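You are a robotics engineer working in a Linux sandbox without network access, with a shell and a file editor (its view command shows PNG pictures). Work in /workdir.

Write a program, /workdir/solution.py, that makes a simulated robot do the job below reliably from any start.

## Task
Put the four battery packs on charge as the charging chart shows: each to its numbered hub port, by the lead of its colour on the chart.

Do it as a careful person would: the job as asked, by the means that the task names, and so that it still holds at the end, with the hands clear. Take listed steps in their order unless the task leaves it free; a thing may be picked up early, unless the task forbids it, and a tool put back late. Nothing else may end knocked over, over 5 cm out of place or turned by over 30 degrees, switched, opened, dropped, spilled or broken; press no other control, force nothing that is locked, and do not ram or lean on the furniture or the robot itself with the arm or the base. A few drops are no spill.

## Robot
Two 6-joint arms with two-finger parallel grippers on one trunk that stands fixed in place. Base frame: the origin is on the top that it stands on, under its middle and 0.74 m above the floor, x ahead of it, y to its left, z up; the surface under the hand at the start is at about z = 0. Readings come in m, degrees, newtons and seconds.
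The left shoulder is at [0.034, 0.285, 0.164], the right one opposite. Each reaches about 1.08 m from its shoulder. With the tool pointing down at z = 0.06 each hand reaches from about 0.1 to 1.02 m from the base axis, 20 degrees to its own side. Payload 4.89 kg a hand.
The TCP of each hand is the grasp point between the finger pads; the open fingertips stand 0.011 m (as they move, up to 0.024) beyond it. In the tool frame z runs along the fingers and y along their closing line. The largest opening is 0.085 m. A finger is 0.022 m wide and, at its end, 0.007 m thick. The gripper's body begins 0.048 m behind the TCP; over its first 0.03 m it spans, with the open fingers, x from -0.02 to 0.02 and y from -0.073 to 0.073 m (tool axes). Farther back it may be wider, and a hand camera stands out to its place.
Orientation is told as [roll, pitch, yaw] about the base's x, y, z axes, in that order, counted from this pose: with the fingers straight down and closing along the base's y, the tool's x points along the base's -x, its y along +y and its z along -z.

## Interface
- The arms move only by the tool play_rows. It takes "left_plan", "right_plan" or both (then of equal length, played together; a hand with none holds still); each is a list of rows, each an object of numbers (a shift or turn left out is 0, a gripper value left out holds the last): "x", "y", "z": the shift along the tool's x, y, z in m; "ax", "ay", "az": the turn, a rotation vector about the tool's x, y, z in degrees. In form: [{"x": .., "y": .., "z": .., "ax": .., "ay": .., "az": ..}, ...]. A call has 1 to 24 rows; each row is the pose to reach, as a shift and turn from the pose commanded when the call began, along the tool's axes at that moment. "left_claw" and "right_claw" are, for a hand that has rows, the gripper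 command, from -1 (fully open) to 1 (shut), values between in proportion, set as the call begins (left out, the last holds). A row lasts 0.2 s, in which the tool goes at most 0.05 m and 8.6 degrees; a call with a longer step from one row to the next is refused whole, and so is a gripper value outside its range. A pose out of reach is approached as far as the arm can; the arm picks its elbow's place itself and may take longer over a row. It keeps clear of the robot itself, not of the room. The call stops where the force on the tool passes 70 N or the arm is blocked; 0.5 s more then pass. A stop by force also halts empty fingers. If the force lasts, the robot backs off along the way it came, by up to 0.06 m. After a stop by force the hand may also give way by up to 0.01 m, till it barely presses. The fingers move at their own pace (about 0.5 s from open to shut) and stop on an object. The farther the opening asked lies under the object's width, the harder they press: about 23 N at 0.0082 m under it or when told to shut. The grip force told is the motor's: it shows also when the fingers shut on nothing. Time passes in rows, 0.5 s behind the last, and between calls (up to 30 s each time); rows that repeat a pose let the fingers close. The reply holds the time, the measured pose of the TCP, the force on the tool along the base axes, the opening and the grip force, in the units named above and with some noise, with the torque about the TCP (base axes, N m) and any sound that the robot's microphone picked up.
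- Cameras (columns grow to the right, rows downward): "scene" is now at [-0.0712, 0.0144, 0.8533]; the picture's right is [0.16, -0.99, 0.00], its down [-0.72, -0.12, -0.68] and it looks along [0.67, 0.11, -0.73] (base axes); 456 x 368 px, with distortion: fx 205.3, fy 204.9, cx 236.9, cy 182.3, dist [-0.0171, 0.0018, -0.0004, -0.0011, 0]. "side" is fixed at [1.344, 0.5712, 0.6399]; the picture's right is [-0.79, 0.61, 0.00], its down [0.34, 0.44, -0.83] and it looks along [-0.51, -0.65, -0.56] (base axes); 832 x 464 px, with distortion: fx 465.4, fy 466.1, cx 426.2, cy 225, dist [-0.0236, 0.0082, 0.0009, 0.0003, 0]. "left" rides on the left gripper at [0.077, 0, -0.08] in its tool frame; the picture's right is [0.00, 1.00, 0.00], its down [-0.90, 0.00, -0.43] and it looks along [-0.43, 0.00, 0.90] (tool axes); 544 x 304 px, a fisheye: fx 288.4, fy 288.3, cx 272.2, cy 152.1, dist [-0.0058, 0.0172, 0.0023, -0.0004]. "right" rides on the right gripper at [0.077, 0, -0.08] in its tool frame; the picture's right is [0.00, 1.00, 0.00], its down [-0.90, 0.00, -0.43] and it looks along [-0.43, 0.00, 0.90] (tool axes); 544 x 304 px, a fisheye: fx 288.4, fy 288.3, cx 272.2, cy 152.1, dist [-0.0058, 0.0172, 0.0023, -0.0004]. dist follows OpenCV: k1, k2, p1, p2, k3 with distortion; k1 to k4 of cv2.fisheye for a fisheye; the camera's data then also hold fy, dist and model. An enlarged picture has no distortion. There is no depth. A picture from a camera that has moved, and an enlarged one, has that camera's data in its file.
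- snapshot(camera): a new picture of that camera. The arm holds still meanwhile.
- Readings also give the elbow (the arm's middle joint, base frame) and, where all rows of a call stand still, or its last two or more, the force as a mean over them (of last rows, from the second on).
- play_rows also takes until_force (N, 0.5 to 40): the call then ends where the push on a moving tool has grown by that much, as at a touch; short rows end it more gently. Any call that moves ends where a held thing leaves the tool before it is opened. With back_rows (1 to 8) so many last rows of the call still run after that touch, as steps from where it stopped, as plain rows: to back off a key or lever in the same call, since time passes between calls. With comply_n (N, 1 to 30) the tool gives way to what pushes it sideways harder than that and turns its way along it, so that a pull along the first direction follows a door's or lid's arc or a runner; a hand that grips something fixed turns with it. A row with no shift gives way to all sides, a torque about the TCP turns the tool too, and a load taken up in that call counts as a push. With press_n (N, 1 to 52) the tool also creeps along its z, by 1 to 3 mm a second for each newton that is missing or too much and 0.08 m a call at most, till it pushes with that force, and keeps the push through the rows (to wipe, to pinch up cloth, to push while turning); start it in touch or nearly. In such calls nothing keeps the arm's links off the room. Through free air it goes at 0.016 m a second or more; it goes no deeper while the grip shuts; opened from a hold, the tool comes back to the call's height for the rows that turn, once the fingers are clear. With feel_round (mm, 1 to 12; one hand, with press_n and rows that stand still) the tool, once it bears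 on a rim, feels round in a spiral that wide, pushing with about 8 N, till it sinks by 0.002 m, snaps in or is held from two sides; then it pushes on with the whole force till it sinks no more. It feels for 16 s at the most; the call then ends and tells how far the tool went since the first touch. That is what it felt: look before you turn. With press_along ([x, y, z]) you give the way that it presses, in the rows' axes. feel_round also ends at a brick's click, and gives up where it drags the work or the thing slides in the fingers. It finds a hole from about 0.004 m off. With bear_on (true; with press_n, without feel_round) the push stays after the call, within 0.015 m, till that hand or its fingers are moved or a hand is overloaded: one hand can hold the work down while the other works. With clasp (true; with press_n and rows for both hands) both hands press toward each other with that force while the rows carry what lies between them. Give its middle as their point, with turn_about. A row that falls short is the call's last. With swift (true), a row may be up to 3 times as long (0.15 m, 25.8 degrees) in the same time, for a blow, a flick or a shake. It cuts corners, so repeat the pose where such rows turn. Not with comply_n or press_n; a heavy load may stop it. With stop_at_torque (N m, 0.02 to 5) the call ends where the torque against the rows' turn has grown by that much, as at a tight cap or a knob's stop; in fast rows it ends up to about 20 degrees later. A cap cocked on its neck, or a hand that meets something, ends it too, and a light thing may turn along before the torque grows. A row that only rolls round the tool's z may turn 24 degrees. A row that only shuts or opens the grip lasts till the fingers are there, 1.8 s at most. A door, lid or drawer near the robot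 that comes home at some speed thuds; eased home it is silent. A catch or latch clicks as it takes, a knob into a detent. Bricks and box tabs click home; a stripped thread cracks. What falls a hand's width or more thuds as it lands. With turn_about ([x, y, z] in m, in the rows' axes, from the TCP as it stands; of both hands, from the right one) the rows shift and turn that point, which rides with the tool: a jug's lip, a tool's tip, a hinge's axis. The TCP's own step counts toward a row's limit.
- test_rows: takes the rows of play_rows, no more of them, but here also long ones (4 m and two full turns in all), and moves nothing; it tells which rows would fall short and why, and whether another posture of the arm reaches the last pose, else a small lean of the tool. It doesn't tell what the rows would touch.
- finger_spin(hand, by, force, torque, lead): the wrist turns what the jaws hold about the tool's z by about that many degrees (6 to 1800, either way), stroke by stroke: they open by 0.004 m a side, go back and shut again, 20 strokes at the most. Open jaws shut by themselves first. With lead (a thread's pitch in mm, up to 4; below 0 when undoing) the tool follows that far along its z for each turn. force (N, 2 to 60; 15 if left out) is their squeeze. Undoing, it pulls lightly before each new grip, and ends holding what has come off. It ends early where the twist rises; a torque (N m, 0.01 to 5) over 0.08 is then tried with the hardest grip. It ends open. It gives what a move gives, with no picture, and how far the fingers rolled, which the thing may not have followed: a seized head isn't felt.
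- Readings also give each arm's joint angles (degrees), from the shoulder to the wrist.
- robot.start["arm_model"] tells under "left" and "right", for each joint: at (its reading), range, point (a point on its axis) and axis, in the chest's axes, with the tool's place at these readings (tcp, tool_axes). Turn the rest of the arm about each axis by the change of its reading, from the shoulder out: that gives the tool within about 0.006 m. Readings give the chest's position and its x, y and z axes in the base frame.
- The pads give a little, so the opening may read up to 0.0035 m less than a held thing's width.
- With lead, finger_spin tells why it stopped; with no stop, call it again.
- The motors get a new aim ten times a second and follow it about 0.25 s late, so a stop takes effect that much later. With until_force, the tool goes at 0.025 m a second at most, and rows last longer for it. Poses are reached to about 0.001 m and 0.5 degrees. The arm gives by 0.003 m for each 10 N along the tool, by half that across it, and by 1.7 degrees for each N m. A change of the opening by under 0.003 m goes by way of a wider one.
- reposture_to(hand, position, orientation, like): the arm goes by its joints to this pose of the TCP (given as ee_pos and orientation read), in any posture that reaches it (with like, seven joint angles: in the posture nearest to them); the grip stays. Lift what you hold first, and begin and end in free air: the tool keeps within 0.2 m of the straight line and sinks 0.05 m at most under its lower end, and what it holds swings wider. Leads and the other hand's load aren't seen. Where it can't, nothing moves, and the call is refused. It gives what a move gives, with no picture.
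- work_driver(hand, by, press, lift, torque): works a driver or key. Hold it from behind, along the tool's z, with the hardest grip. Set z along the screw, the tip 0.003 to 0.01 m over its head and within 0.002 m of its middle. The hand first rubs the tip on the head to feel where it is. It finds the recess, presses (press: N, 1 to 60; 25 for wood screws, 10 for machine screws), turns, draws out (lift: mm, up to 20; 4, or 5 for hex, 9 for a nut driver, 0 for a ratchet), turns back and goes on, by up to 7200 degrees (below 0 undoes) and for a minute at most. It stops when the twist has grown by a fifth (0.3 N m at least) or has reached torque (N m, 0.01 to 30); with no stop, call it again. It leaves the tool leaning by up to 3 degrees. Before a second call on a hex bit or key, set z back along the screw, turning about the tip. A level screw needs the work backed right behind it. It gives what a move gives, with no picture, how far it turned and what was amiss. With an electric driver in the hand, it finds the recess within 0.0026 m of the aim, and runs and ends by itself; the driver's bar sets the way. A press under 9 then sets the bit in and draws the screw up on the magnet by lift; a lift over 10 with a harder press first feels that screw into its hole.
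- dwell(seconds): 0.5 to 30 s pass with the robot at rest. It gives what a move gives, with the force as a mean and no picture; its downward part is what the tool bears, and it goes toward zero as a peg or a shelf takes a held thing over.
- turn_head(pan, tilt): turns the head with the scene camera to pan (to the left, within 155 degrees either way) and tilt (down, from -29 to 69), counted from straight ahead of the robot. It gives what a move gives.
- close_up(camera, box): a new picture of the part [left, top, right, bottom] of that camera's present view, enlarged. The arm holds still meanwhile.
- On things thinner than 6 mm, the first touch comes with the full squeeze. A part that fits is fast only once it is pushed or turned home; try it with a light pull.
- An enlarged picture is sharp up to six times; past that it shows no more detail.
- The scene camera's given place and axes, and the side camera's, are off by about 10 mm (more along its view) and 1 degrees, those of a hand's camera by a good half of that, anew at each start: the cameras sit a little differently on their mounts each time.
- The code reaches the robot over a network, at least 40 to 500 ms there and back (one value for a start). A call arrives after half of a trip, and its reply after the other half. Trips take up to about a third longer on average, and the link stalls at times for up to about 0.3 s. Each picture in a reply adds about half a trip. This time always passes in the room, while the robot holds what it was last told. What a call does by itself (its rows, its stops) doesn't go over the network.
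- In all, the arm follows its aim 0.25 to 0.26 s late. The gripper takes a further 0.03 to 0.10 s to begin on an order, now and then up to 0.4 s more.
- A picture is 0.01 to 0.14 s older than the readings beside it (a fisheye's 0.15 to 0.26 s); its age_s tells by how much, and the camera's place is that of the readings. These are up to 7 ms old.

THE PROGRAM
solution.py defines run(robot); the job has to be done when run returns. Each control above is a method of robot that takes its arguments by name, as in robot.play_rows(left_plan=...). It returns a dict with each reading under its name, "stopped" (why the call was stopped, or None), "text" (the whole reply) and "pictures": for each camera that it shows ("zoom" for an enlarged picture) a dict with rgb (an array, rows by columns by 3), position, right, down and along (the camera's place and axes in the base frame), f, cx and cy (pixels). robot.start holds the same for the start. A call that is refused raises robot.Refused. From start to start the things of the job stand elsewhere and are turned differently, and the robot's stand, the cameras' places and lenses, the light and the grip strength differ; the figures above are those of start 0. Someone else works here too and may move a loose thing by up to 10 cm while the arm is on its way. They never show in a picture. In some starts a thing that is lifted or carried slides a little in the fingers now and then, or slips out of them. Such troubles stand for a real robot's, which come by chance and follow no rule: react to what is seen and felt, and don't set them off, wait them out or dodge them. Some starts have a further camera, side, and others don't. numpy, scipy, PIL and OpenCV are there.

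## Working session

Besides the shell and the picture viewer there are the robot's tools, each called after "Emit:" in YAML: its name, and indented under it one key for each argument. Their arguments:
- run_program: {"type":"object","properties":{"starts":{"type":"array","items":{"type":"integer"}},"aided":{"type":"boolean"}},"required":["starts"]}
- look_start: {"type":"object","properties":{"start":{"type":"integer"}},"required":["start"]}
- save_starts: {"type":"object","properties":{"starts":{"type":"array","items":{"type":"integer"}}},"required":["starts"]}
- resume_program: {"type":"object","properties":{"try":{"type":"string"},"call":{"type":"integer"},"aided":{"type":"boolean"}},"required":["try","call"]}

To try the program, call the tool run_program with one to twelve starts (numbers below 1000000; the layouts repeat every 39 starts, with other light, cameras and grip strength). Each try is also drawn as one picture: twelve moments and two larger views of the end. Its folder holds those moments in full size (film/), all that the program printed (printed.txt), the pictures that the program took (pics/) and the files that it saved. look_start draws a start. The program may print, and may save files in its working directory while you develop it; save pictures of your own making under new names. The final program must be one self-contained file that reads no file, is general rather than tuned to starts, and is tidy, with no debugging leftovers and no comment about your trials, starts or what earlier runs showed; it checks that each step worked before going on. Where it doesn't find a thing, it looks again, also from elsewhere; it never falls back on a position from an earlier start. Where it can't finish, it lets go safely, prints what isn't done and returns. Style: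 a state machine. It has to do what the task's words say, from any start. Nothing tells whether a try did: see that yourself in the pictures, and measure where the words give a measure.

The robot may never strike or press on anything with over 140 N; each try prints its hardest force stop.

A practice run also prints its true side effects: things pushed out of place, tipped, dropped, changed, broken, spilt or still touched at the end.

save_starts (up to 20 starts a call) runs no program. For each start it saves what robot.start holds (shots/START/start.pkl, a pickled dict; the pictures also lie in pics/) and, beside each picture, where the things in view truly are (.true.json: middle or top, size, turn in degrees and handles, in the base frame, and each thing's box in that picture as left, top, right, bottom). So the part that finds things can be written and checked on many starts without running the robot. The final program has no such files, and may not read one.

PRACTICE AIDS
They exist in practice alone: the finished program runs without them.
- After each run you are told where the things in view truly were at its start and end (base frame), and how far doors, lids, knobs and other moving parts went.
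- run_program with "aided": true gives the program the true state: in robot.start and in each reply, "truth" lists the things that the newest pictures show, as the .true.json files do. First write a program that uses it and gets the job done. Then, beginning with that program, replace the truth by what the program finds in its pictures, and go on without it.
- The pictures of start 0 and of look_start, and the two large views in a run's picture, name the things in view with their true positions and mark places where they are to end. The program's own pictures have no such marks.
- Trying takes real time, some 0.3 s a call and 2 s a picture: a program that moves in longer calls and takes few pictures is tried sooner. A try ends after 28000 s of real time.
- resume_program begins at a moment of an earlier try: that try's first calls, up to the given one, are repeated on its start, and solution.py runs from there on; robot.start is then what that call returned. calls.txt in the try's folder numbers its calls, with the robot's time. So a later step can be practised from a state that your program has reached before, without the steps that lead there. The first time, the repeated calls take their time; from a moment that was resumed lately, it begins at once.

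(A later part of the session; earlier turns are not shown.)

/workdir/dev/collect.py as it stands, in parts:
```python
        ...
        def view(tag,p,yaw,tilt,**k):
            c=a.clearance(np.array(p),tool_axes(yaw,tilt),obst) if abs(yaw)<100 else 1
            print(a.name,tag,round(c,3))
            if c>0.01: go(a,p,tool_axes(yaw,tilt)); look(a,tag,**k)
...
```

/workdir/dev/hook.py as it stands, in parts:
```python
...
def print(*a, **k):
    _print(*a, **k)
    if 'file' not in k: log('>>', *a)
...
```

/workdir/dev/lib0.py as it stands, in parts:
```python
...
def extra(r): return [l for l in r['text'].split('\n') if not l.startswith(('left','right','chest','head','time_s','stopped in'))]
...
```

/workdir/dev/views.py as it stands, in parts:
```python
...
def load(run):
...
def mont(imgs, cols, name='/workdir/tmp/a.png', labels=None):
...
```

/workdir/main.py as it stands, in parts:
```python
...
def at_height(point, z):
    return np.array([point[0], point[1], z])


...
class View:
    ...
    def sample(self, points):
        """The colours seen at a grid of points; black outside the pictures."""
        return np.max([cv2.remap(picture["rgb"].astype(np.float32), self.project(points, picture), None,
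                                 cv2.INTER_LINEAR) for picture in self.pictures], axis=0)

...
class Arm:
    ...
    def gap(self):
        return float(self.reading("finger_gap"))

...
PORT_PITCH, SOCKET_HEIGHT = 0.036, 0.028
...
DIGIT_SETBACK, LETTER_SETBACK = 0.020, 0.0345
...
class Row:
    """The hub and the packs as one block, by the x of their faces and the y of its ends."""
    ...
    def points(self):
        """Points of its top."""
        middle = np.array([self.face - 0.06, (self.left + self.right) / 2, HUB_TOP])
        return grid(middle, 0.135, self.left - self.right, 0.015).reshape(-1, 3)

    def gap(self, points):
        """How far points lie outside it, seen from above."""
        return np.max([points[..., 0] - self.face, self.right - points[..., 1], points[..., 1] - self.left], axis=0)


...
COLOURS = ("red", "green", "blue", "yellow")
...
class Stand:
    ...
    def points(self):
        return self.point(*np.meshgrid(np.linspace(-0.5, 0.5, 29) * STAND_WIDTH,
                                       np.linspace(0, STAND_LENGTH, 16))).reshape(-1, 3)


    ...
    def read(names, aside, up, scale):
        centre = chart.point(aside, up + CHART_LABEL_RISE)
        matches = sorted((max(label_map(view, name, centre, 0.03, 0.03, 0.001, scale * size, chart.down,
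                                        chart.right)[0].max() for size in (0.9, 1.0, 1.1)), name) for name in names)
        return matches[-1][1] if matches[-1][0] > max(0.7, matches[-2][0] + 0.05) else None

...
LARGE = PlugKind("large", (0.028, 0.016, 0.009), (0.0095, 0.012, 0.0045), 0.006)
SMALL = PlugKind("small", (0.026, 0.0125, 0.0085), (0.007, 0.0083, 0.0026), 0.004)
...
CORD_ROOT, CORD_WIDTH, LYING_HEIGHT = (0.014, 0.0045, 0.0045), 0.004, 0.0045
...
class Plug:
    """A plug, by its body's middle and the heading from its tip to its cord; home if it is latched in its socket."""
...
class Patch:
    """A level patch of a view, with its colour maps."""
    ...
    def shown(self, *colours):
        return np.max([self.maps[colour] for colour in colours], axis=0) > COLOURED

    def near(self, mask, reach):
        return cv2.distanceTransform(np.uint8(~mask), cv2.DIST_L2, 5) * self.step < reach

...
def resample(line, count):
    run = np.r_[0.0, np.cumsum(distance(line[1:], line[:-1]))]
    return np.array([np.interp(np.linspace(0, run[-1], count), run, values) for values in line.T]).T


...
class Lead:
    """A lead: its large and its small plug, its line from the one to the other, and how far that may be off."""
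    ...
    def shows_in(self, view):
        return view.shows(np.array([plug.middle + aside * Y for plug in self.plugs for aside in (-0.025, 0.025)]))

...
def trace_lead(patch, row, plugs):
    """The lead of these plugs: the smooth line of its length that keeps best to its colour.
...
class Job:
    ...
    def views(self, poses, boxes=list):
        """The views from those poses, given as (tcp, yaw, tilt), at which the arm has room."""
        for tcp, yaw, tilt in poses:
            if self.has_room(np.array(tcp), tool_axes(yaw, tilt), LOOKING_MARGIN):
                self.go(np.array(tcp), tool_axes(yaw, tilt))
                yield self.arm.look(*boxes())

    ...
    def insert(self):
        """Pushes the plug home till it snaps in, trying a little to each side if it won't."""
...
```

View /workdir/tmp/a.png

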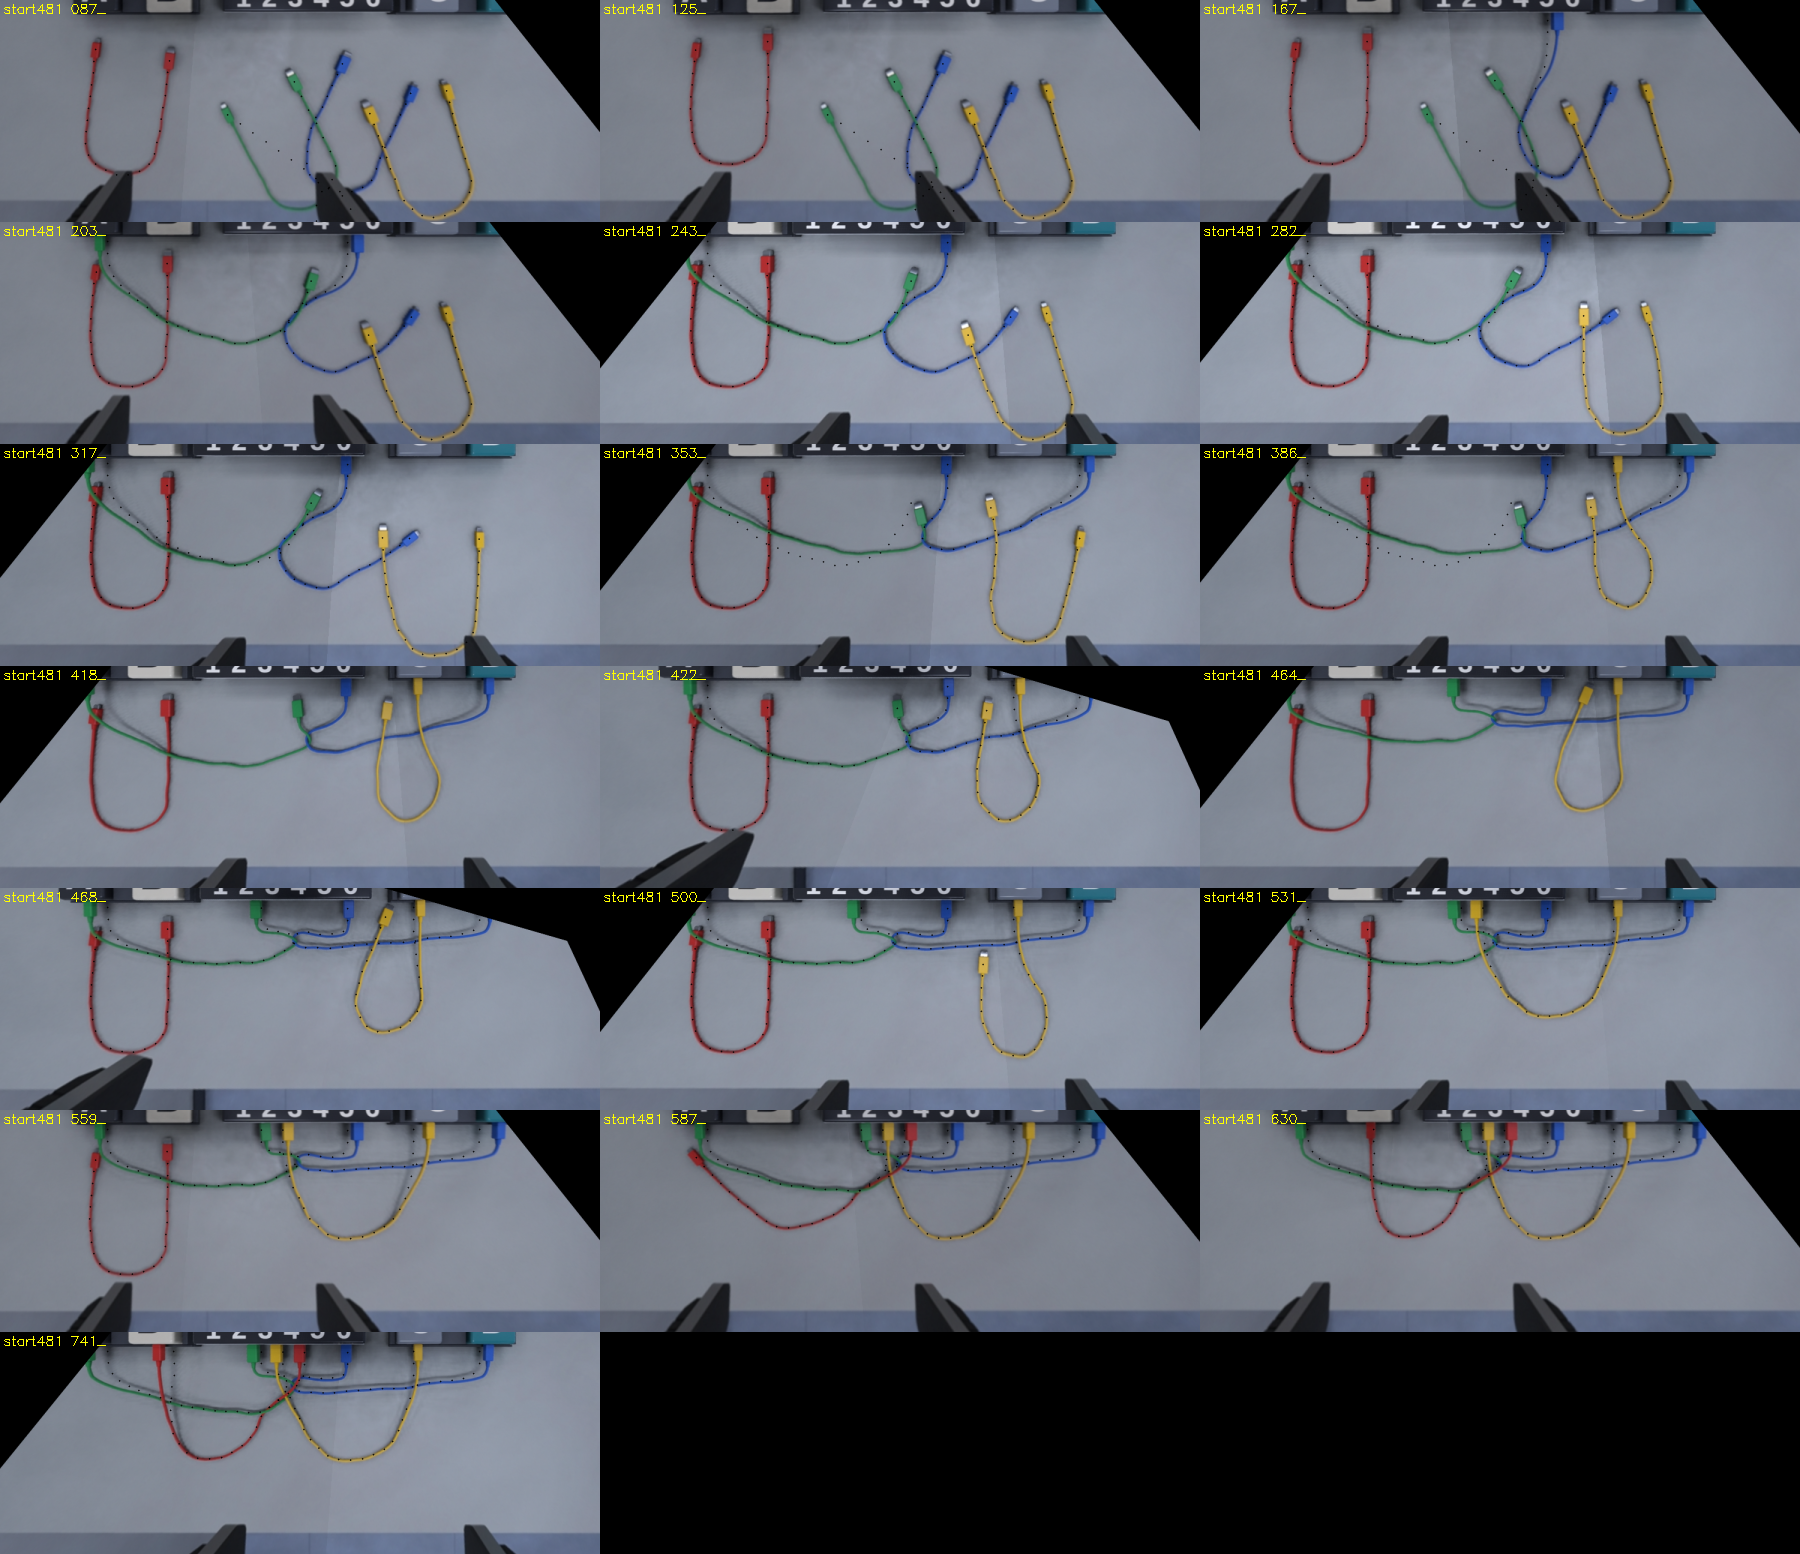

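```bash
cd /workdir && for r in 040_start481 038_start325 040_start403 040_start442; do echo == $r; grep -E "^\s+(W |X |loose)" runs/$r/log.txt | head -9 | cut -c1-330; done
```

```text
== 040_start481
      loose ['bL 0.817 0.031 -26 m0.87', 'bS 0.866 0.145 -25 m0.83', 'gL 0.847 -0.049 28 m0.89', 'gS 0.902 -0.160 27 m0.85', 'rL 0.812 -0.257 -7 m0.89', 'rS 0.793 -0.380 -7 m0.85', 'yL 0.900 0.077 22 m0.84', 'yS 0.862 0.205 17 m0.80'] latched [] cpu 1.5
      X ['b/g+1@0.23,0.15', 'b/g+1@0.20,0.35', 'g/b+1@0.06,0.10', 'b/g-1@0.25,0.31', 'y/b-1@0.07,0.37']
      W 2 course 29.8 bLr(0.8) gSr(8.2) gLr(2.6) rLr(4.2) rSr(1.2) yLl(3.0) ySl(0.3) bSl(3.3) W 2 -> inspect rL [ 0.7799 -0.26    0.0045] cpu 12.6
      loose ['bL 0.817 0.032 -26 m0.88', 'bS 0.866 0.146 -25 m0.83', 'gL 0.847 -0.049 28 m0.89', 'gS 0.902 -0.160 27 m0.85', 'rL 0.780 -0.260 0 m0.90', 'rS 0.794 -0.380 -7 m0.85', 'yL 0.900 0.077 22 m0.85', 'yS 0.862 0.205 16 m0.80'] latched [] cpu 1.6
      X ['b/g+1@0.23,0.15', 'g/b+1@0.05,0.10', 'b/g-1@0.25,0.31', 'b/g+1@0.19,0.35', 'y/b-1@0.06,0.37']
      W 2 course 27.2 bLr(0.8) gSr(8.2) gLr(2.2) rLr(1.6) rSr(1.1) yLl(3.0) ySl(0.3) bSl(3.3) W 2 -> inspect bL False cpu 7.7
      loose ['bS 0.866 0.145 -25 m0.83', 'gL 0.845 -0.048 35 m0.90', 'gS 0.901 -0.161 26 m0.86', 'rL 0.780 -0.261 0 m0.88', 'rS 0.793 -0.380 -7 m0.85', 'yL 0.900 0.076 23 m0.85', 'yS 0.862 0.204 17 m0.80'] latched ['bL'] cpu 1.8
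      X ['g/b+1@0.06,0.18', 'b/g+1@0.27,0.12', 'y/b-1@0.07,0.37']
      W 2 course 27.3 gSr(8.2) gLr(2.2) rLr(1.7) rSr(1.1) yLl(3.0) ySl(0.3) bSl(3.4) W 2 -> inspect gS False cpu 5.0
== 038_start325
      loose ['bL 0.818 0.031 -25 m0.89', 'bS 0.866 0.145 -22 m0.84', 'gL 0.848 -0.049 28 m0.89', 'gS 0.902 -0.160 27 m0.88', 'rL 0.812 -0.258 -7 m0.89', 'rS 0.794 -0.380 -7 m0.86', 'yL 0.901 0.077 23 m0.87', 'yS 0.863 0.205 16 m0.82'] latched [] cpu 1.9
      X ['b/g-1@0.23,0.31', 'g/b+1@0.06,0.10', 'b/g+1@0.24,0.16', 'y/b-1@0.06,0.37']
      W 1 course 22.0 bLr(0.8) gSr(8.2) gLr(2.6) rLr(4.2) rSr(1.1) yLl(3.0) ySl bSl(3.3) W 1 -> inspect rL [ 0.78   -0.26    0.0045] cpu 14.0
      loose ['bL 0.817 0.031 -24 m0.89', 'bS 0.867 0.145 -24 m0.84', 'gL 0.848 -0.049 28 m0.90', 'gS 0.902 -0.160 27 m0.87', 'rL 0.783 -0.260 0 m0.89', 'rS 0.794 -0.380 -8 m0.86', 'yL 0.900 0.077 23 m0.87', 'yS 0.862 0.204 17 m0.83'] latched [] cpu 1.4
      X ['b/g-1@0.22,0.33', 'b/g+1@0.24,0.16', 'g/b+1@0.06,0.11', 'b/g+1@0.19,0.35', 'y/b-1@0.06,0.37']
      W 2 course 27.3 bLr(0.8) gSr(8.2) gLr(2.2) rLr(1.7) rSr(1.1) yLl(3.0) ySl(0.3) bSl(3.4) W 2 -> inspect bL False cpu 7.3
      loose ['bS 0.866 0.146 -23 m0.84', 'gL 0.846 -0.048 33 m0.90', 'gS 0.902 -0.160 27 m0.86', 'rL 0.782 -0.260 0 m0.88', 'rS 0.794 -0.379 -7 m0.86', 'yL 0.900 0.077 22 m0.87', 'yS 0.862 0.205 18 m0.83'] latched ['bL'] cpu 1.4
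      X ['b/g+1@0.27,0.12', 'g/b+1@0.06,0.18', 'y/b-1@0.06,0.37']
      W 2 course 27.3 gSr(8.2) gLr(2.2) rLr(1.7) rSr(1.2) yLl(3.0) ySl(0.3) bSl(3.3) W 2 -> inspect gS False cpu 3.4
== 040_start403
      loose ['bL 0.817 0.032 -24 m0.87', 'bS 0.867 0.146 -25 m0.83', 'gL 0.848 -0.049 27 m0.88', 'gS 0.902 -0.160 27 m0.84', 'rL 0.812 -0.257 -8 m0.89', 'rS 0.794 -0.380 -8 m0.84', 'yL 0.901 0.077 23 m0.85', 'yS 0.862 0.205 16 m0.81'] latched [] cpu 1.5
      X ['g/b-1@0.18,0.13', 'g/b+1@0.10,0.10', 'y/b-1@0.06,0.37']
      W 0 course 11.1 gSr(0.6) bLr gLr(0.4) rLr(3.0) rSr(1.5) yLl(3.0) ySl(0.3) bSl(3.3) W 0 -> inspect rL [ 0.81   -0.23    0.0045] cpu 10.7
      loose ['bL 0.818 0.032 -25 m0.86', 'bS 0.867 0.146 -24 m0.83', 'gL 0.848 -0.049 28 m0.88', 'gS 0.902 -0.160 27 m0.86', 'rL 0.811 -0.229 -1 m0.90', 'rS 0.794 -0.380 -7 m0.85', 'yL 0.901 0.077 23 m0.84', 'yS 0.863 0.205 17 m0.80'] latched [] cpu 1.5
      X ['b/g+1@0.24,0.16', 'b/g+1@0.21,0.33', 'b/g-1@0.24,0.31', 'g/b+1@0.06,0.10', 'y/b-1@0.07,0.37']
      W 2 course 28.0 rSr bLr(0.8) gSr(8.0) gLr(2.2) rLr(4.4) yLl(3.0) ySl bSl(3.2) W 2 -> inspect rL [ 0.81   -0.2     0.0045] cpu 12.1
      loose ['bL 0.817 0.032 -26 m0.87', 'bS 0.867 0.146 -26 m0.83', 'gL 0.848 -0.049 28 m0.88', 'gS 0.902 -0.160 26 m0.84', 'rL 0.810 -0.199 -5 m0.92', 'rS 0.794 -0.379 -1 m0.85', 'yL 0.901 0.078 23 m0.84', 'yS 0.863 0.206 17 m0.80'] latched [] cpu 1.6
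      X ['b/g+1@0.24,0.15', 'g/b+1@0.06,0.11', 'y/b-1@0.07,0.37']
      W 2 course 26.6 rSr gSr(8.0) bLr gLr(2.3) rLr(3.2) yLl(3.0) ySl bSl(3.3) W 2 -> inspect rL [ 0.78   -0.2     0.0045] cpu 9.4
== 040_start442
      loose ['bL 0.818 0.031 -25 m0.88', 'bS 0.867 0.144 -24 m0.84', 'gL 0.848 -0.050 27 m0.90', 'gS 0.902 -0.161 26 m0.89', 'rL 0.811 -0.258 -8 m0.90', 'rS 0.793 -0.380 -8 m0.86', 'yL 0.901 0.076 22 m0.88', 'yS 0.863 0.204 16 m0.83'] latched [] cpu 1.5
      X ['g/b+1@0.07,0.11', 'b/g+1@0.24,0.20', 'y/b-1@0.06,0.37']
      W 2 course 25.3 gLr(1.9) gSr(6.2) bLr rLr(0.9) rSr(2.9) yLl(3.0) ySl(0.3) bSl(3.4) W 2 -> inspect gL [0.81   0.04   0.0045] cpu 8.6
      loose ['bL 0.818 0.032 -27 m0.86', 'bS 0.867 0.145 -22 m0.85', 'gL 0.812 0.048 -1 m0.86', 'gS 0.902 -0.160 26 m0.89', 'rL 0.811 -0.257 -8 m0.91', 'rS 0.793 -0.380 -7 m0.86', 'yL 0.901 0.077 23 m0.87', 'yS 0.863 0.205 16 m0.84'] latched [] cpu 1.4
      X ['b/g+1@0.23,0.23', 'y/b-1@0.07,0.37']
      W 1 course 20.3 yLl(3.0) ySl bSl(2.9) gSr(4.0) bLr(3.6) gLl(3.2) rLr(0.3) rSr(2.7) W 0 -> inspect bL [0.78   0.1    0.0045] cpu 5.7
      loose ['bL 0.816 0.025 -20 m0.91', 'bS 0.867 0.145 -24 m0.85', 'gL 0.809 0.046 -2 m0.84', 'gS 0.901 -0.161 27 m0.86', 'rL 0.811 -0.257 -8 m0.89', 'rS 0.793 -0.379 -7 m0.86', 'yL 0.901 0.077 23 m0.89', 'yS 0.863 0.205 16 m0.84'] latched [] cpu 1.7
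      X ['b/g+1@0.23,0.23', 'y/b-1@0.06,0.37']
      W 1 course 20.4 yLl(3.0) ySl bSl(2.9) gSr(4.1) bLr(3.6) gLl(3.2) rLr(0.4) rSr(2.8) W 0 -> inspect bL [0.78   0.1    0.0045] cpu 5.2
```

```bash
cd /workdir && cat dev/views.py; grep -n "class Patch" -A75 src/d_things.py; grep -n "def colour_maps" -B22 -A25 src/*.py | cut -d- -f3- | head -90
```

```text
import pickle, sys, cv2, numpy as np
sys.path.insert(0, '/workdir')
import main as M
def load(run):
    f = open('/workdir/runs/%s/views.pkl' % run, 'rb'); V = pickle.load(f)
    if isinstance(V, tuple):
        V = {V[0]: V[1]}
        while True:
            try: k, d = pickle.load(f)
            except Exception: break
            V.setdefault(k, {}).update(d)
    out = {}
    for k, v in V.items():
        w = M.View(v['pictures'] if 'pictures' in v else [v['picture']], v['tcp'], v['axes'], v['mount']); w.truth = v['truth']; w.extra = v.get('extra', {}); out[k] = w
    return out
def true_plugs(v):
    out = {}
    for n, t in v.truth.items():
        if n.endswith('plug'):
            z, col, _ = n.split(); k = M.LARGE if z == 'large' else M.SMALL
            out[col, k] = M.Plug(col, k, np.array(t['centre']) + M.heading(t['yaw'] - 90) * (k.tip[0] - 0.008) / 2, M.wrap(t['yaw'] - 90))
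    return out
def mont(imgs, cols, name='/workdir/tmp/a.png', labels=None):
    imgs = [np.ascontiguousarray(np.clip(i, 0, 255).astype(np.uint8)) for i in imgs]
    h = max(i.shape[0] for i in imgs); w = max(i.shape[1] for i in imgs)
    rows = -(-len(imgs) // cols); out = np.zeros((rows * h, cols * w, 3), np.uint8)
    for n, i in enumerate(imgs):
        if i.ndim == 2: i = np.dstack([i] * 3)
        i = i.copy()
        if labels: cv2.putText(i, str(labels[n]), (3, 13), 0, 0.45, (255, 255, 0), 1)
        out[n // cols * h:n // cols * h + i.shape[0], n % cols * w:n % cols * w + i.shape[1]] = i
    cv2.imwrite(name, out[..., ::-1])
if __name__ == '__main__':
    V = load(sys.argv[1]); cols = int(sys.argv[2]); scale = float(sys.argv[3])
    keys = [k for k in V if any(p in k for p in sys.argv[4:])]
    mont([cv2.resize(V[k].pictures[0]['rgb'], None, fx=scale, fy=scale, interpolation=cv2.INTER_AREA) for k in keys], cols, labels=keys)
    print(keys)
165:class Patch:
166-    """A level patch of a view, with its colour maps."""
167-
168-    def __init__(self, view, centre, rows, columns, step):
169-        self.view, self.step, self.height = view, step, centre[2]
170-        self.points = grid(centre, rows, columns, step)
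171-        rgb = view.sample(self.points)
172-        light = rgb.max(axis=-1)
173-        self.unseen, self.dark, self.maps = light == 0, light <= 0.4 * np.percentile(light, 75), colour_maps(rgb)
174-
175-    def outline(self, plug):
176-        """The pixels that the coloured parts of the plug would cover."""
177-        pixels = (self.view.slide_to_height(plug.corners(), self.height) - self.points[0, 0])[..., 1::-1] / self.step
178-        cord, body, tip = np.int32(np.round(pixels * 16))
179-        mask = np.zeros(self.points.shape[:2], np.uint8)
180-        for corners, value in ((cord, 1), (body, 1), (tip, 0), (body[:4], 1)):
181-            cv2.fillConvexPoly(mask, cv2.convexHull(np.ascontiguousarray(corners)), value, shift=4)
182-        return mask > 0
183-
184-    def shown(self, *colours):
185-        return np.max([self.maps[colour] for colour in colours], axis=0) > COLOURED
186-
187-    def near(self, mask, reach):
188-        return cv2.distanceTransform(np.uint8(~mask), cv2.DIST_L2, 5) * self.step < reach
189-
190-    def area(self, mask):
191-        """In square millimetres."""
192-        return mask.sum() * (1000 * self.step) ** 2
193-
194-    def local(self, point, yaw):
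195-        """How far each pixel lies from the point along the heading, and to its left."""
196-        return np.moveaxis(((self.points - point) @ turn("z", yaw))[..., :2], -1, 0)
197-
198-    def lumps(self, colour):
199-        """The middles of the spots of this colour that are thicker than a cord, whatever cords lie over them."""
200-        size = round(0.009 / self.step)
201-        mostly = cv2.blur(np.float32(self.shown(colour)), (size, size)) > 0.5
202-        count, parts = cv2.connectedComponents(np.uint8(mostly & ~self.near(~self.shown(*COLOURS), 0.0045)))
203-        spots = sorted((self.points[parts == i] for i in range(1, count)), key=len, reverse=True)
204-        return [spot.mean(axis=0) for spot in spots]
205-
206-    def follow_cord(self, plug, length):
207-        """Points of the plug's cord with its heading there, as far as it is seen."""
208-        point, yaw, trail = plug.behind(0.018), plug.yaw, []
209-        for _ in range(round(length / 0.006)):
210-            along, across = self.local(point + heading(yaw) * 0.006, yaw)
211-            here = self.shown(plug.colour) & (np.abs(along) < 0.003) & (np.abs(across) < 0.005)
212-            aside = across[here].mean() if here.any() else 0.0
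213-            point = point + heading(yaw) * 0.006 + heading(yaw + 90) * aside
214-            yaw += 0.6 * np.degrees(np.arctan2(aside, 0.006))
215-            if here.any():
216-                trail.append((point, yaw))
217-        return trail
218-
219-
220-def fit_plug(view, colour, near, step, kinds=KINDS, yaw=None):
221-    """The plug of this colour whose outline fits best at near, from yaw if given; match tells how well, up to 1."""
222-    patch = Patch(view, near, 0.08, 0.08, step)
223-    strength = patch.maps[colour]
224-    worth = np.clip(4 * strength / max(np.percentile(strength, 97), 0.7) - 1.8, -1, 1)
225-    worth[patch.unseen | patch.shown(*COLOURS) & ~patch.shown(colour)] = 0
226-
227-    def placed(kind, values):
228-        return Plug(colour, kind, near + np.array([*values[:2], 0.0]) / 1000, wrap(values[2]))
229-
230-    def loss(values, kind):
231-        return -worth[patch.outline(placed(kind, values))].sum()
232-
233-    def best_fit(kind):
234-        line = min(range(0, 180, 10), key=lambda angle: loss((0, 0, angle), kind)) if yaw is None else yaw
235-        simplex = np.vstack([np.zeros(3), np.diag([3.0, 3.0, 8.0])])
236-        begins = [np.array([0.0, 0.0, line + flip]) for flip in ((0, 180) if yaw is None else (0,))]
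237-        return min((minimize(loss, begin, (kind,), "Nelder-Mead",
238-                             options={"initial_simplex": begin + simplex, "xatol": 0.1, "fatol": np.inf})
239-                    for begin in begins), key=lambda fit: fit.fun)
240-


# ---------------------------------------------------------------- colours

COLOURS = ("red", "green", "blue", "yellow")
COLOURED = 0.5


src/d_things.py:9:def colour_maps(rgb):
    """For each lead colour, how strongly each pixel shows it against the grey around it; 1 is in full."""
    seen = rgb.max(axis=-1) > 0
    grey = np.median(rgb[seen], axis=0) if seen.any() else 1.0
    red, green, blue = np.moveaxis(rgb / np.maximum(grey, 1.0), -1, 0)
    light = np.maximum(np.maximum(red, green), np.maximum(blue, 0.3))
    return {"red": (red - np.maximum(green, blue) - np.abs(green - blue)) / light / 0.68,
            "green": (green - np.maximum(red, blue)) / light / 0.40,
            "blue": (blue - np.maximum(red, green)) / light / 0.47,
            "yellow": (np.minimum(red, green) - blue - np.abs(red - green) / 2) / light / 0.45}


# ---------------------------------------------------------------- the chart and the leaflet

STAND_WIDTH, STAND_TOP, STAND_LEAN = 0.42, 0.262, 30.0
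STAND_LENGTH = STAND_TOP / np.cos(np.radians(STAND_LEAN))
CHART_ROWS, CHART_LABEL_SIDE, CHART_LABEL_RISE = (0.204, 0.153, 0.102, 0.051), 0.152, 0.006


@dataclass
class Stand:
    """A leaning board, by the middle of its top edge and the way that it faces."""
    top: np.ndarray
    yaw: float

    @property
```

```bash
cd /workdir && export OMP_NUM_THREADS=1 OPENBLAS_NUM_THREADS=1 && cat > tmp/t_toll.py <<'E'
import sys; sys.path.insert(0,'/workdir/dev')
from views import *
from main import *
ims=[]
for run in ('040_start481','038_start325','040_start403'):
    V=load(run); k=[k for k in V if 'overview' in k][0]; v=V[k]
    patch=Patch(v,np.array([.73+.155,-.05,LYING_HEIGHT]),.45,1.1,.001)
    row=Row(.73,-.41,.31)
    own=cv2.GaussianBlur(np.clip(patch.maps['green'],0,1).astype(np.float32),(0,0),1.0)
    hidden=patch.near(patch.dark,.008)&(row.gap(patch.points)>.02)
    toll=1-np.max([np.minimum(own/.8,1),.65*patch.shown(*COLOURS),.8*hidden],axis=0)
    im=np.ascontiguousarray(v.sample(patch.points).astype(np.uint8))
    for p in np.int32(((v.extra['green']-patch.points[0,0])/.001)[:,1::-1]): cv2.circle(im,tuple(map(int,p)),1,(0,0,0),-1)
    s=np.s_[120:450,380:750]
    ims+=[cv2.resize(x[s],None,fx=1.3,fy=1.3) for x in (im,np.dstack([own*255]*3),np.dstack([255-toll*255]*3))]
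    print([round(float(own[r,430:560].max()),2) for r in range(280,390,8)])
mont(ims,3)
E
python tmp/t_toll.py
```

```text
[0.64, 0.63, 0.63, 0.61, 0.6, 0.6, 0.59, 0.61, 0.59, 0.62, 0.6, 0.6, 0.58, 0.55]
[0.79, 0.78, 0.79, 0.75, 0.75, 0.74, 0.76, 0.8, 0.71, 0.72, 0.73, 0.74, 0.75, 0.69]
[0.67, 0.66, 0.64, 0.63, 0.63, 0.63, 0.59, 0.6, 0.61, 0.59, 0.59, 0.58, 0.6, 0.53]
```

View /workdir/tmp/a.png

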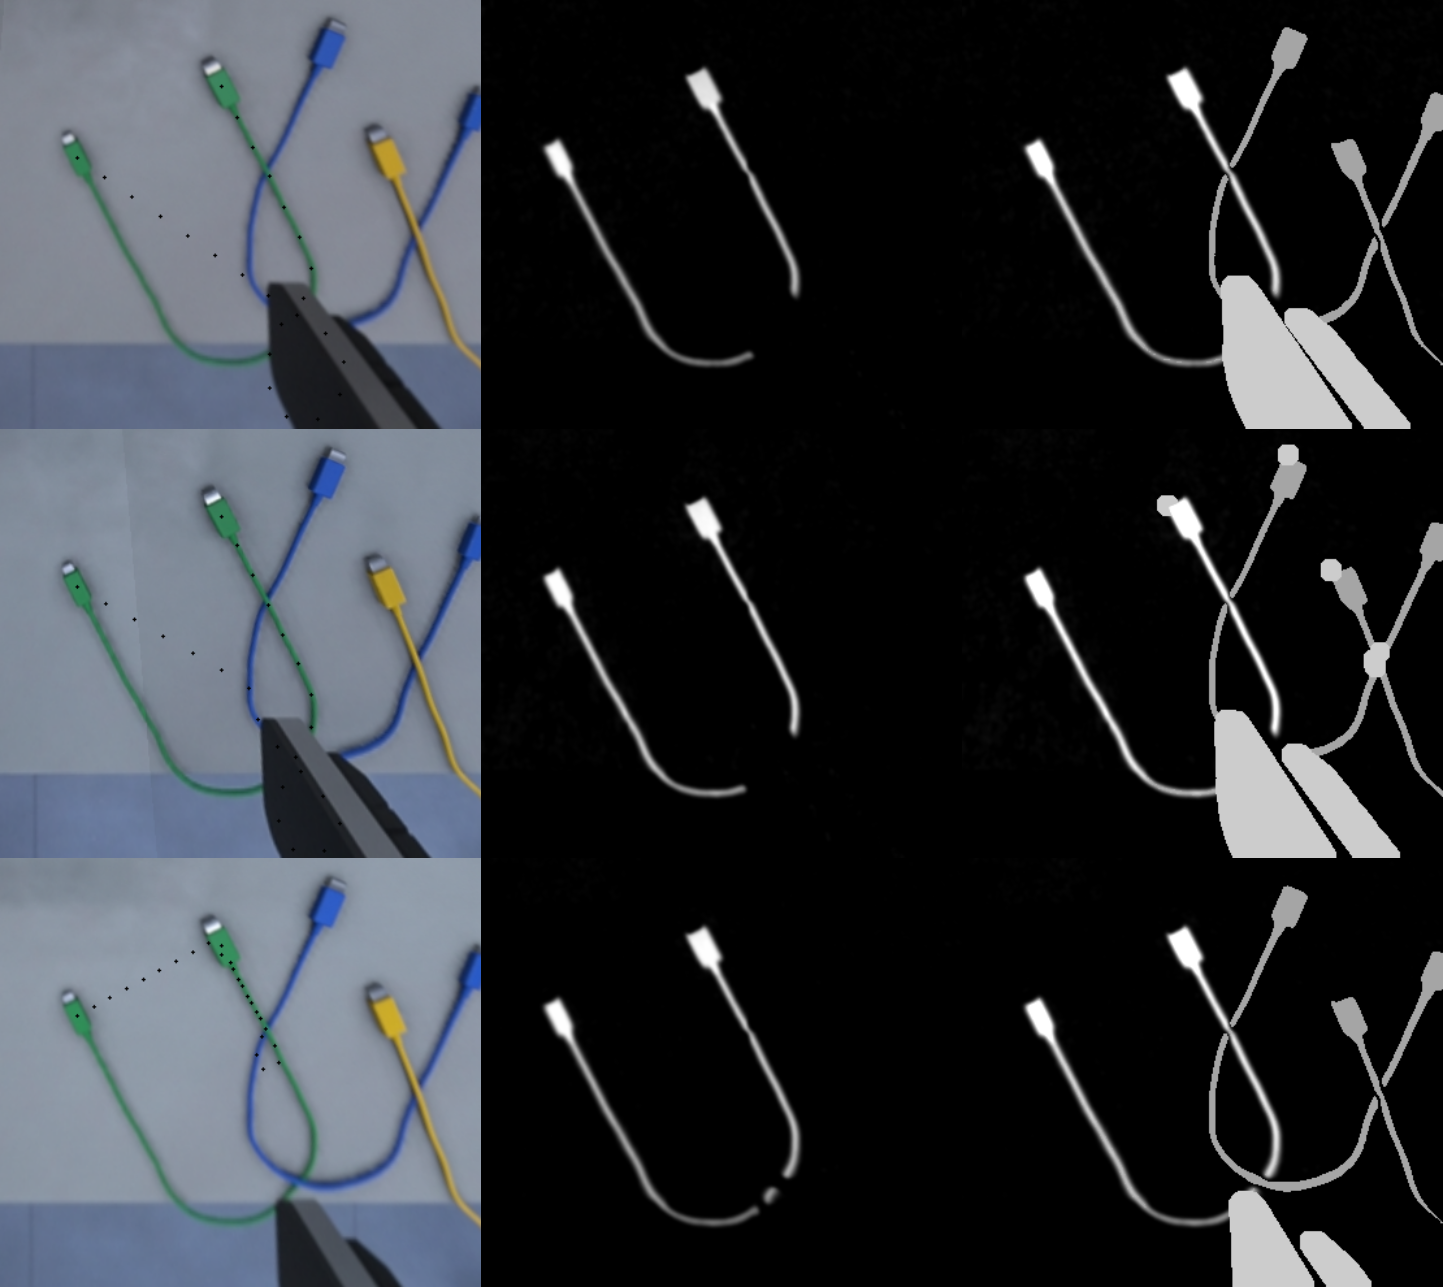

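```bash
cd /workdir && export OMP_NUM_THREADS=1 OPENBLAS_NUM_THREADS=1 && cat > dev/tracecases.py <<'E'
"""Cases for the tracer, from hook runs: yields (name, patch, row, {colour: plugs})."""
import sys, glob, re; sys.path.insert(0,'/workdir/dev')
from views import *
from main import *
def cases(*pats):
    for d in sorted(x for p in pats for x in glob.glob('/workdir/runs/%s*/views.pkl' % p)):
        run=d.split('/')[-2]; V=load(run); L=open(d.replace('views.pkl','log.txt')).read().split('\n')
        loose=[]; n=0
        for l in L:
            if l.startswith('['): n=int(l[1:].split()[0])
            if l.strip().startswith('loose'): loose.append((n,l))
        hub=[l for l in L if re.match(r"\s+\[.*\{", l)][-1]; hub=np.array([float(x) for x in hub.split(']')[0].split('[')[1].split()])
        row=Row(hub[0]+DIGIT_SETBACK,hub[1]-.36,hub[1]+.36)
        for k,v in V.items():
            if 'overview' not in k or not v.extra: continue
            l=[l for n,l in loose if n<int(k.split('_')[0])][-1]
            info={m[0]:(float(m[1]),float(m[2])) for m in re.findall(r"'(\w\w) \S+ \S+ (\S+) m(\S+)'",l)}
            patch=Patch(v,np.array([row.face+.155,hub[1],LYING_HEIGHT]),.45,1.1,.001); out={}
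            for c,line in v.extra.items():
                ps=[]
                for kind,p in ((LARGE,line[0]),(SMALL,line[-1])):
                    i=info.get(c[0]+kind.name[0].upper())
                    ps.append(Plug(c,kind,p.copy(),i[0],match=i[1]) if i else Plug(c,kind,at_height(p,SOCKET_HEIGHT),0.0,home=True))
                if Lead(tuple(ps),line).shows_in(v): out[c]=[p for p in ps if p.home or p.match]
            yield run[4:]+' '+k[:4].strip('_'),patch,row,{c:p for c,p in out.items() if p}
def unexplained(patch,row,lead):
    """mm of visible cord that lie far from the line"""
    pts=patch.points[patch.shown(lead.colour)&(row.gap(patch.points)>.06)&(patch.points[...,0]>row.face)&(patch.points[...,0]<row.face+.275)]
    if not len(pts): return 0
    from scipy.spatial import cKDTree
    return (cKDTree(resample(lead.line,200)).query(pts)[0]>.018).sum()/4.
E
cat > tmp/t_trace.py <<'E'
import sys,time; sys.path.insert(0,'/workdir/dev')
from tracecases import *
import main
n=0;bad=[];ims=[];T=0
for name,patch,row,leads in cases(*sys.argv[1:]):
    for c,ps in leads.items():
        t=time.time(); lead=trace_lead(patch,row,ps); T+=time.time()-t; u=unexplained(patch,row,lead); n+=1
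        if u>15:
            bad.append('%s %s%d %d'%(name,c[0],len(ps),u)); im=np.ascontiguousarray(patch.view.sample(patch.points).astype(np.uint8))
            for p in np.int32(((resample(lead.line,60)-patch.points[0,0])/.001)[:,1::-1]): cv2.circle(im,tuple(map(int,p)),2,(0,0,0),-1)
            y=int((lead.line[:,1].mean()-patch.points[0,0,1])*1000); ims.append(cv2.resize(im[40:420,max(y-230,0):y+230],None,fx=.6,fy=.6,interpolation=cv2.INTER_AREA))
print(n,len(bad),'%.2f s each'%(T/n),bad)
if ims: mont(ims[:24],6,labels=bad)
E
time python tmp/t_trace.py 038 040
```

```text
757 124 0.29 s each ['start285 218 b2 38', 'start285 451 g2 23', 'start285 483 g2 22', 'start285 510 y2 36', 'start285 543 y2 28', 'start285 576 g2 24', 'start285 675 y2 33', 'start286 086 g2 90', 'start286 119 g2 95', 'start286 483 r2 30', 'start286 518 r2 25', 'start286 553 r2 27', 'start286 588 r2 28', 'start286 627 r2 24', 'start286 659 r2 25', 'start286 696 r2 24', 'start286 732 r2 27', 'start286 777 r2 23', 'start286 808 y2 24', 'start286 841 y2 36', 'start286 957 r2 21', 'start289 284 r2 24', 'start289 311 r2 19', 'start289 343 r2 19', 'start289 375 r2 22', 'start289 407 r2 18', 'start289 442 r2 17', 'start289 474 r2 18', 'start289 585 y2 26', 'start292 310 g2 53', 'start292 336 y2 21', 'start292 367 y2 20', 'start292 393 y2 25', 'start292 423 y2 24', 'start292 454 y2 23', 'start292 485 y2 28', 'start292 602 g2 39', 'start296 241 y2 15', 'start296 266 y2 23', 'start296 290 y2 16', 'start296 316 r2 17', 'start296 316 y2 17', 'start296 345 r2 17', 'start296 345 y2 17', 'start296 380 r2 17', 'start296 380 y2 15', 'start296 492 y2 35', 'start325 086 g2 84', 'start325 127 g2 87', 'start325 172 g2 75', 'start325 694 y2 26', 'start325 732 y2 23', 'start325 769 y2 25', 'start325 797 y2 27', 'start325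 833 y2 29', 'start325 856 y2 23', 'start325 970 r2 24', 'start364 085 g2 94', 'start364 123 g2 65', 'start364 155 g2 67', 'start364 193 g2 125', 'start364 231 g2 188', 'start364 263 g2 186', 'start364 302 g2 180', 'start364 544 r2 29', 'start364 579 r2 24', 'start364 616 r2 27', 'start364 658 r2 32', 'start364 703 r2 29', 'start364 741 r2 33', 'start364 784 y2 26', 'start364 829 b2 39', 'start364 869 b2 39', 'start364 900 y2 40', 'start364 952 y2 40', 'start364 1064 r2 22', 'start403 086 g2 139', 'start403 120 g2 62', 'start403 159 g2 62', 'start403 194 g2 62', 'start403 229 g2 63', 'start403 340 y2 19', 'start403 456 r2 20', 'start403 484 r2 22', 'start403 514 r2 25', 'start403 544 r2 22', 'start403 578 r2 24', 'start403 697 y2 23', 'start442 524 y2 22', 'start442 554 y2 19', 'start442 587 y2 19', 'start442 617 y2 19', 'start442 729 y2 43', 'start481 087 g2 62', 'start481 125 g2 62', 'start481 167 g2 66', 'start481 422 g2 28', 'start481 422 r2 469', 'start481 468 g2 16', 'start481 559 y2 19', 'start481 587 y2 24', 'start481 630 y2 24', 'start481 741 r2 29', 'start520 243 r2 209', 'start520 272 r2 214', 'start520 301 r2 213', 'start520 546 r2 19', 'start520 546 y2 18', 'start520 579 y2 17', 'start520 612 r2 20', 'start520 612 y2 18', 'start520 645 y2 18', 'start520 756 y2 40', 'start559 144 y2 232', 'start559 174 y2 231', 'start559 428 y2 16', 'start559 459 y2 24', 'start559 492 y2 25', 'start559 531 y2 35', 'start559 562 r2 19', 'start559 562 y2 19', 'start559 592 r2 25', 'start559 592 y2 20', 'start559 706 y2 44']
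real	4m9.903s
user	4m8.149s
sys	0m1.350s
```

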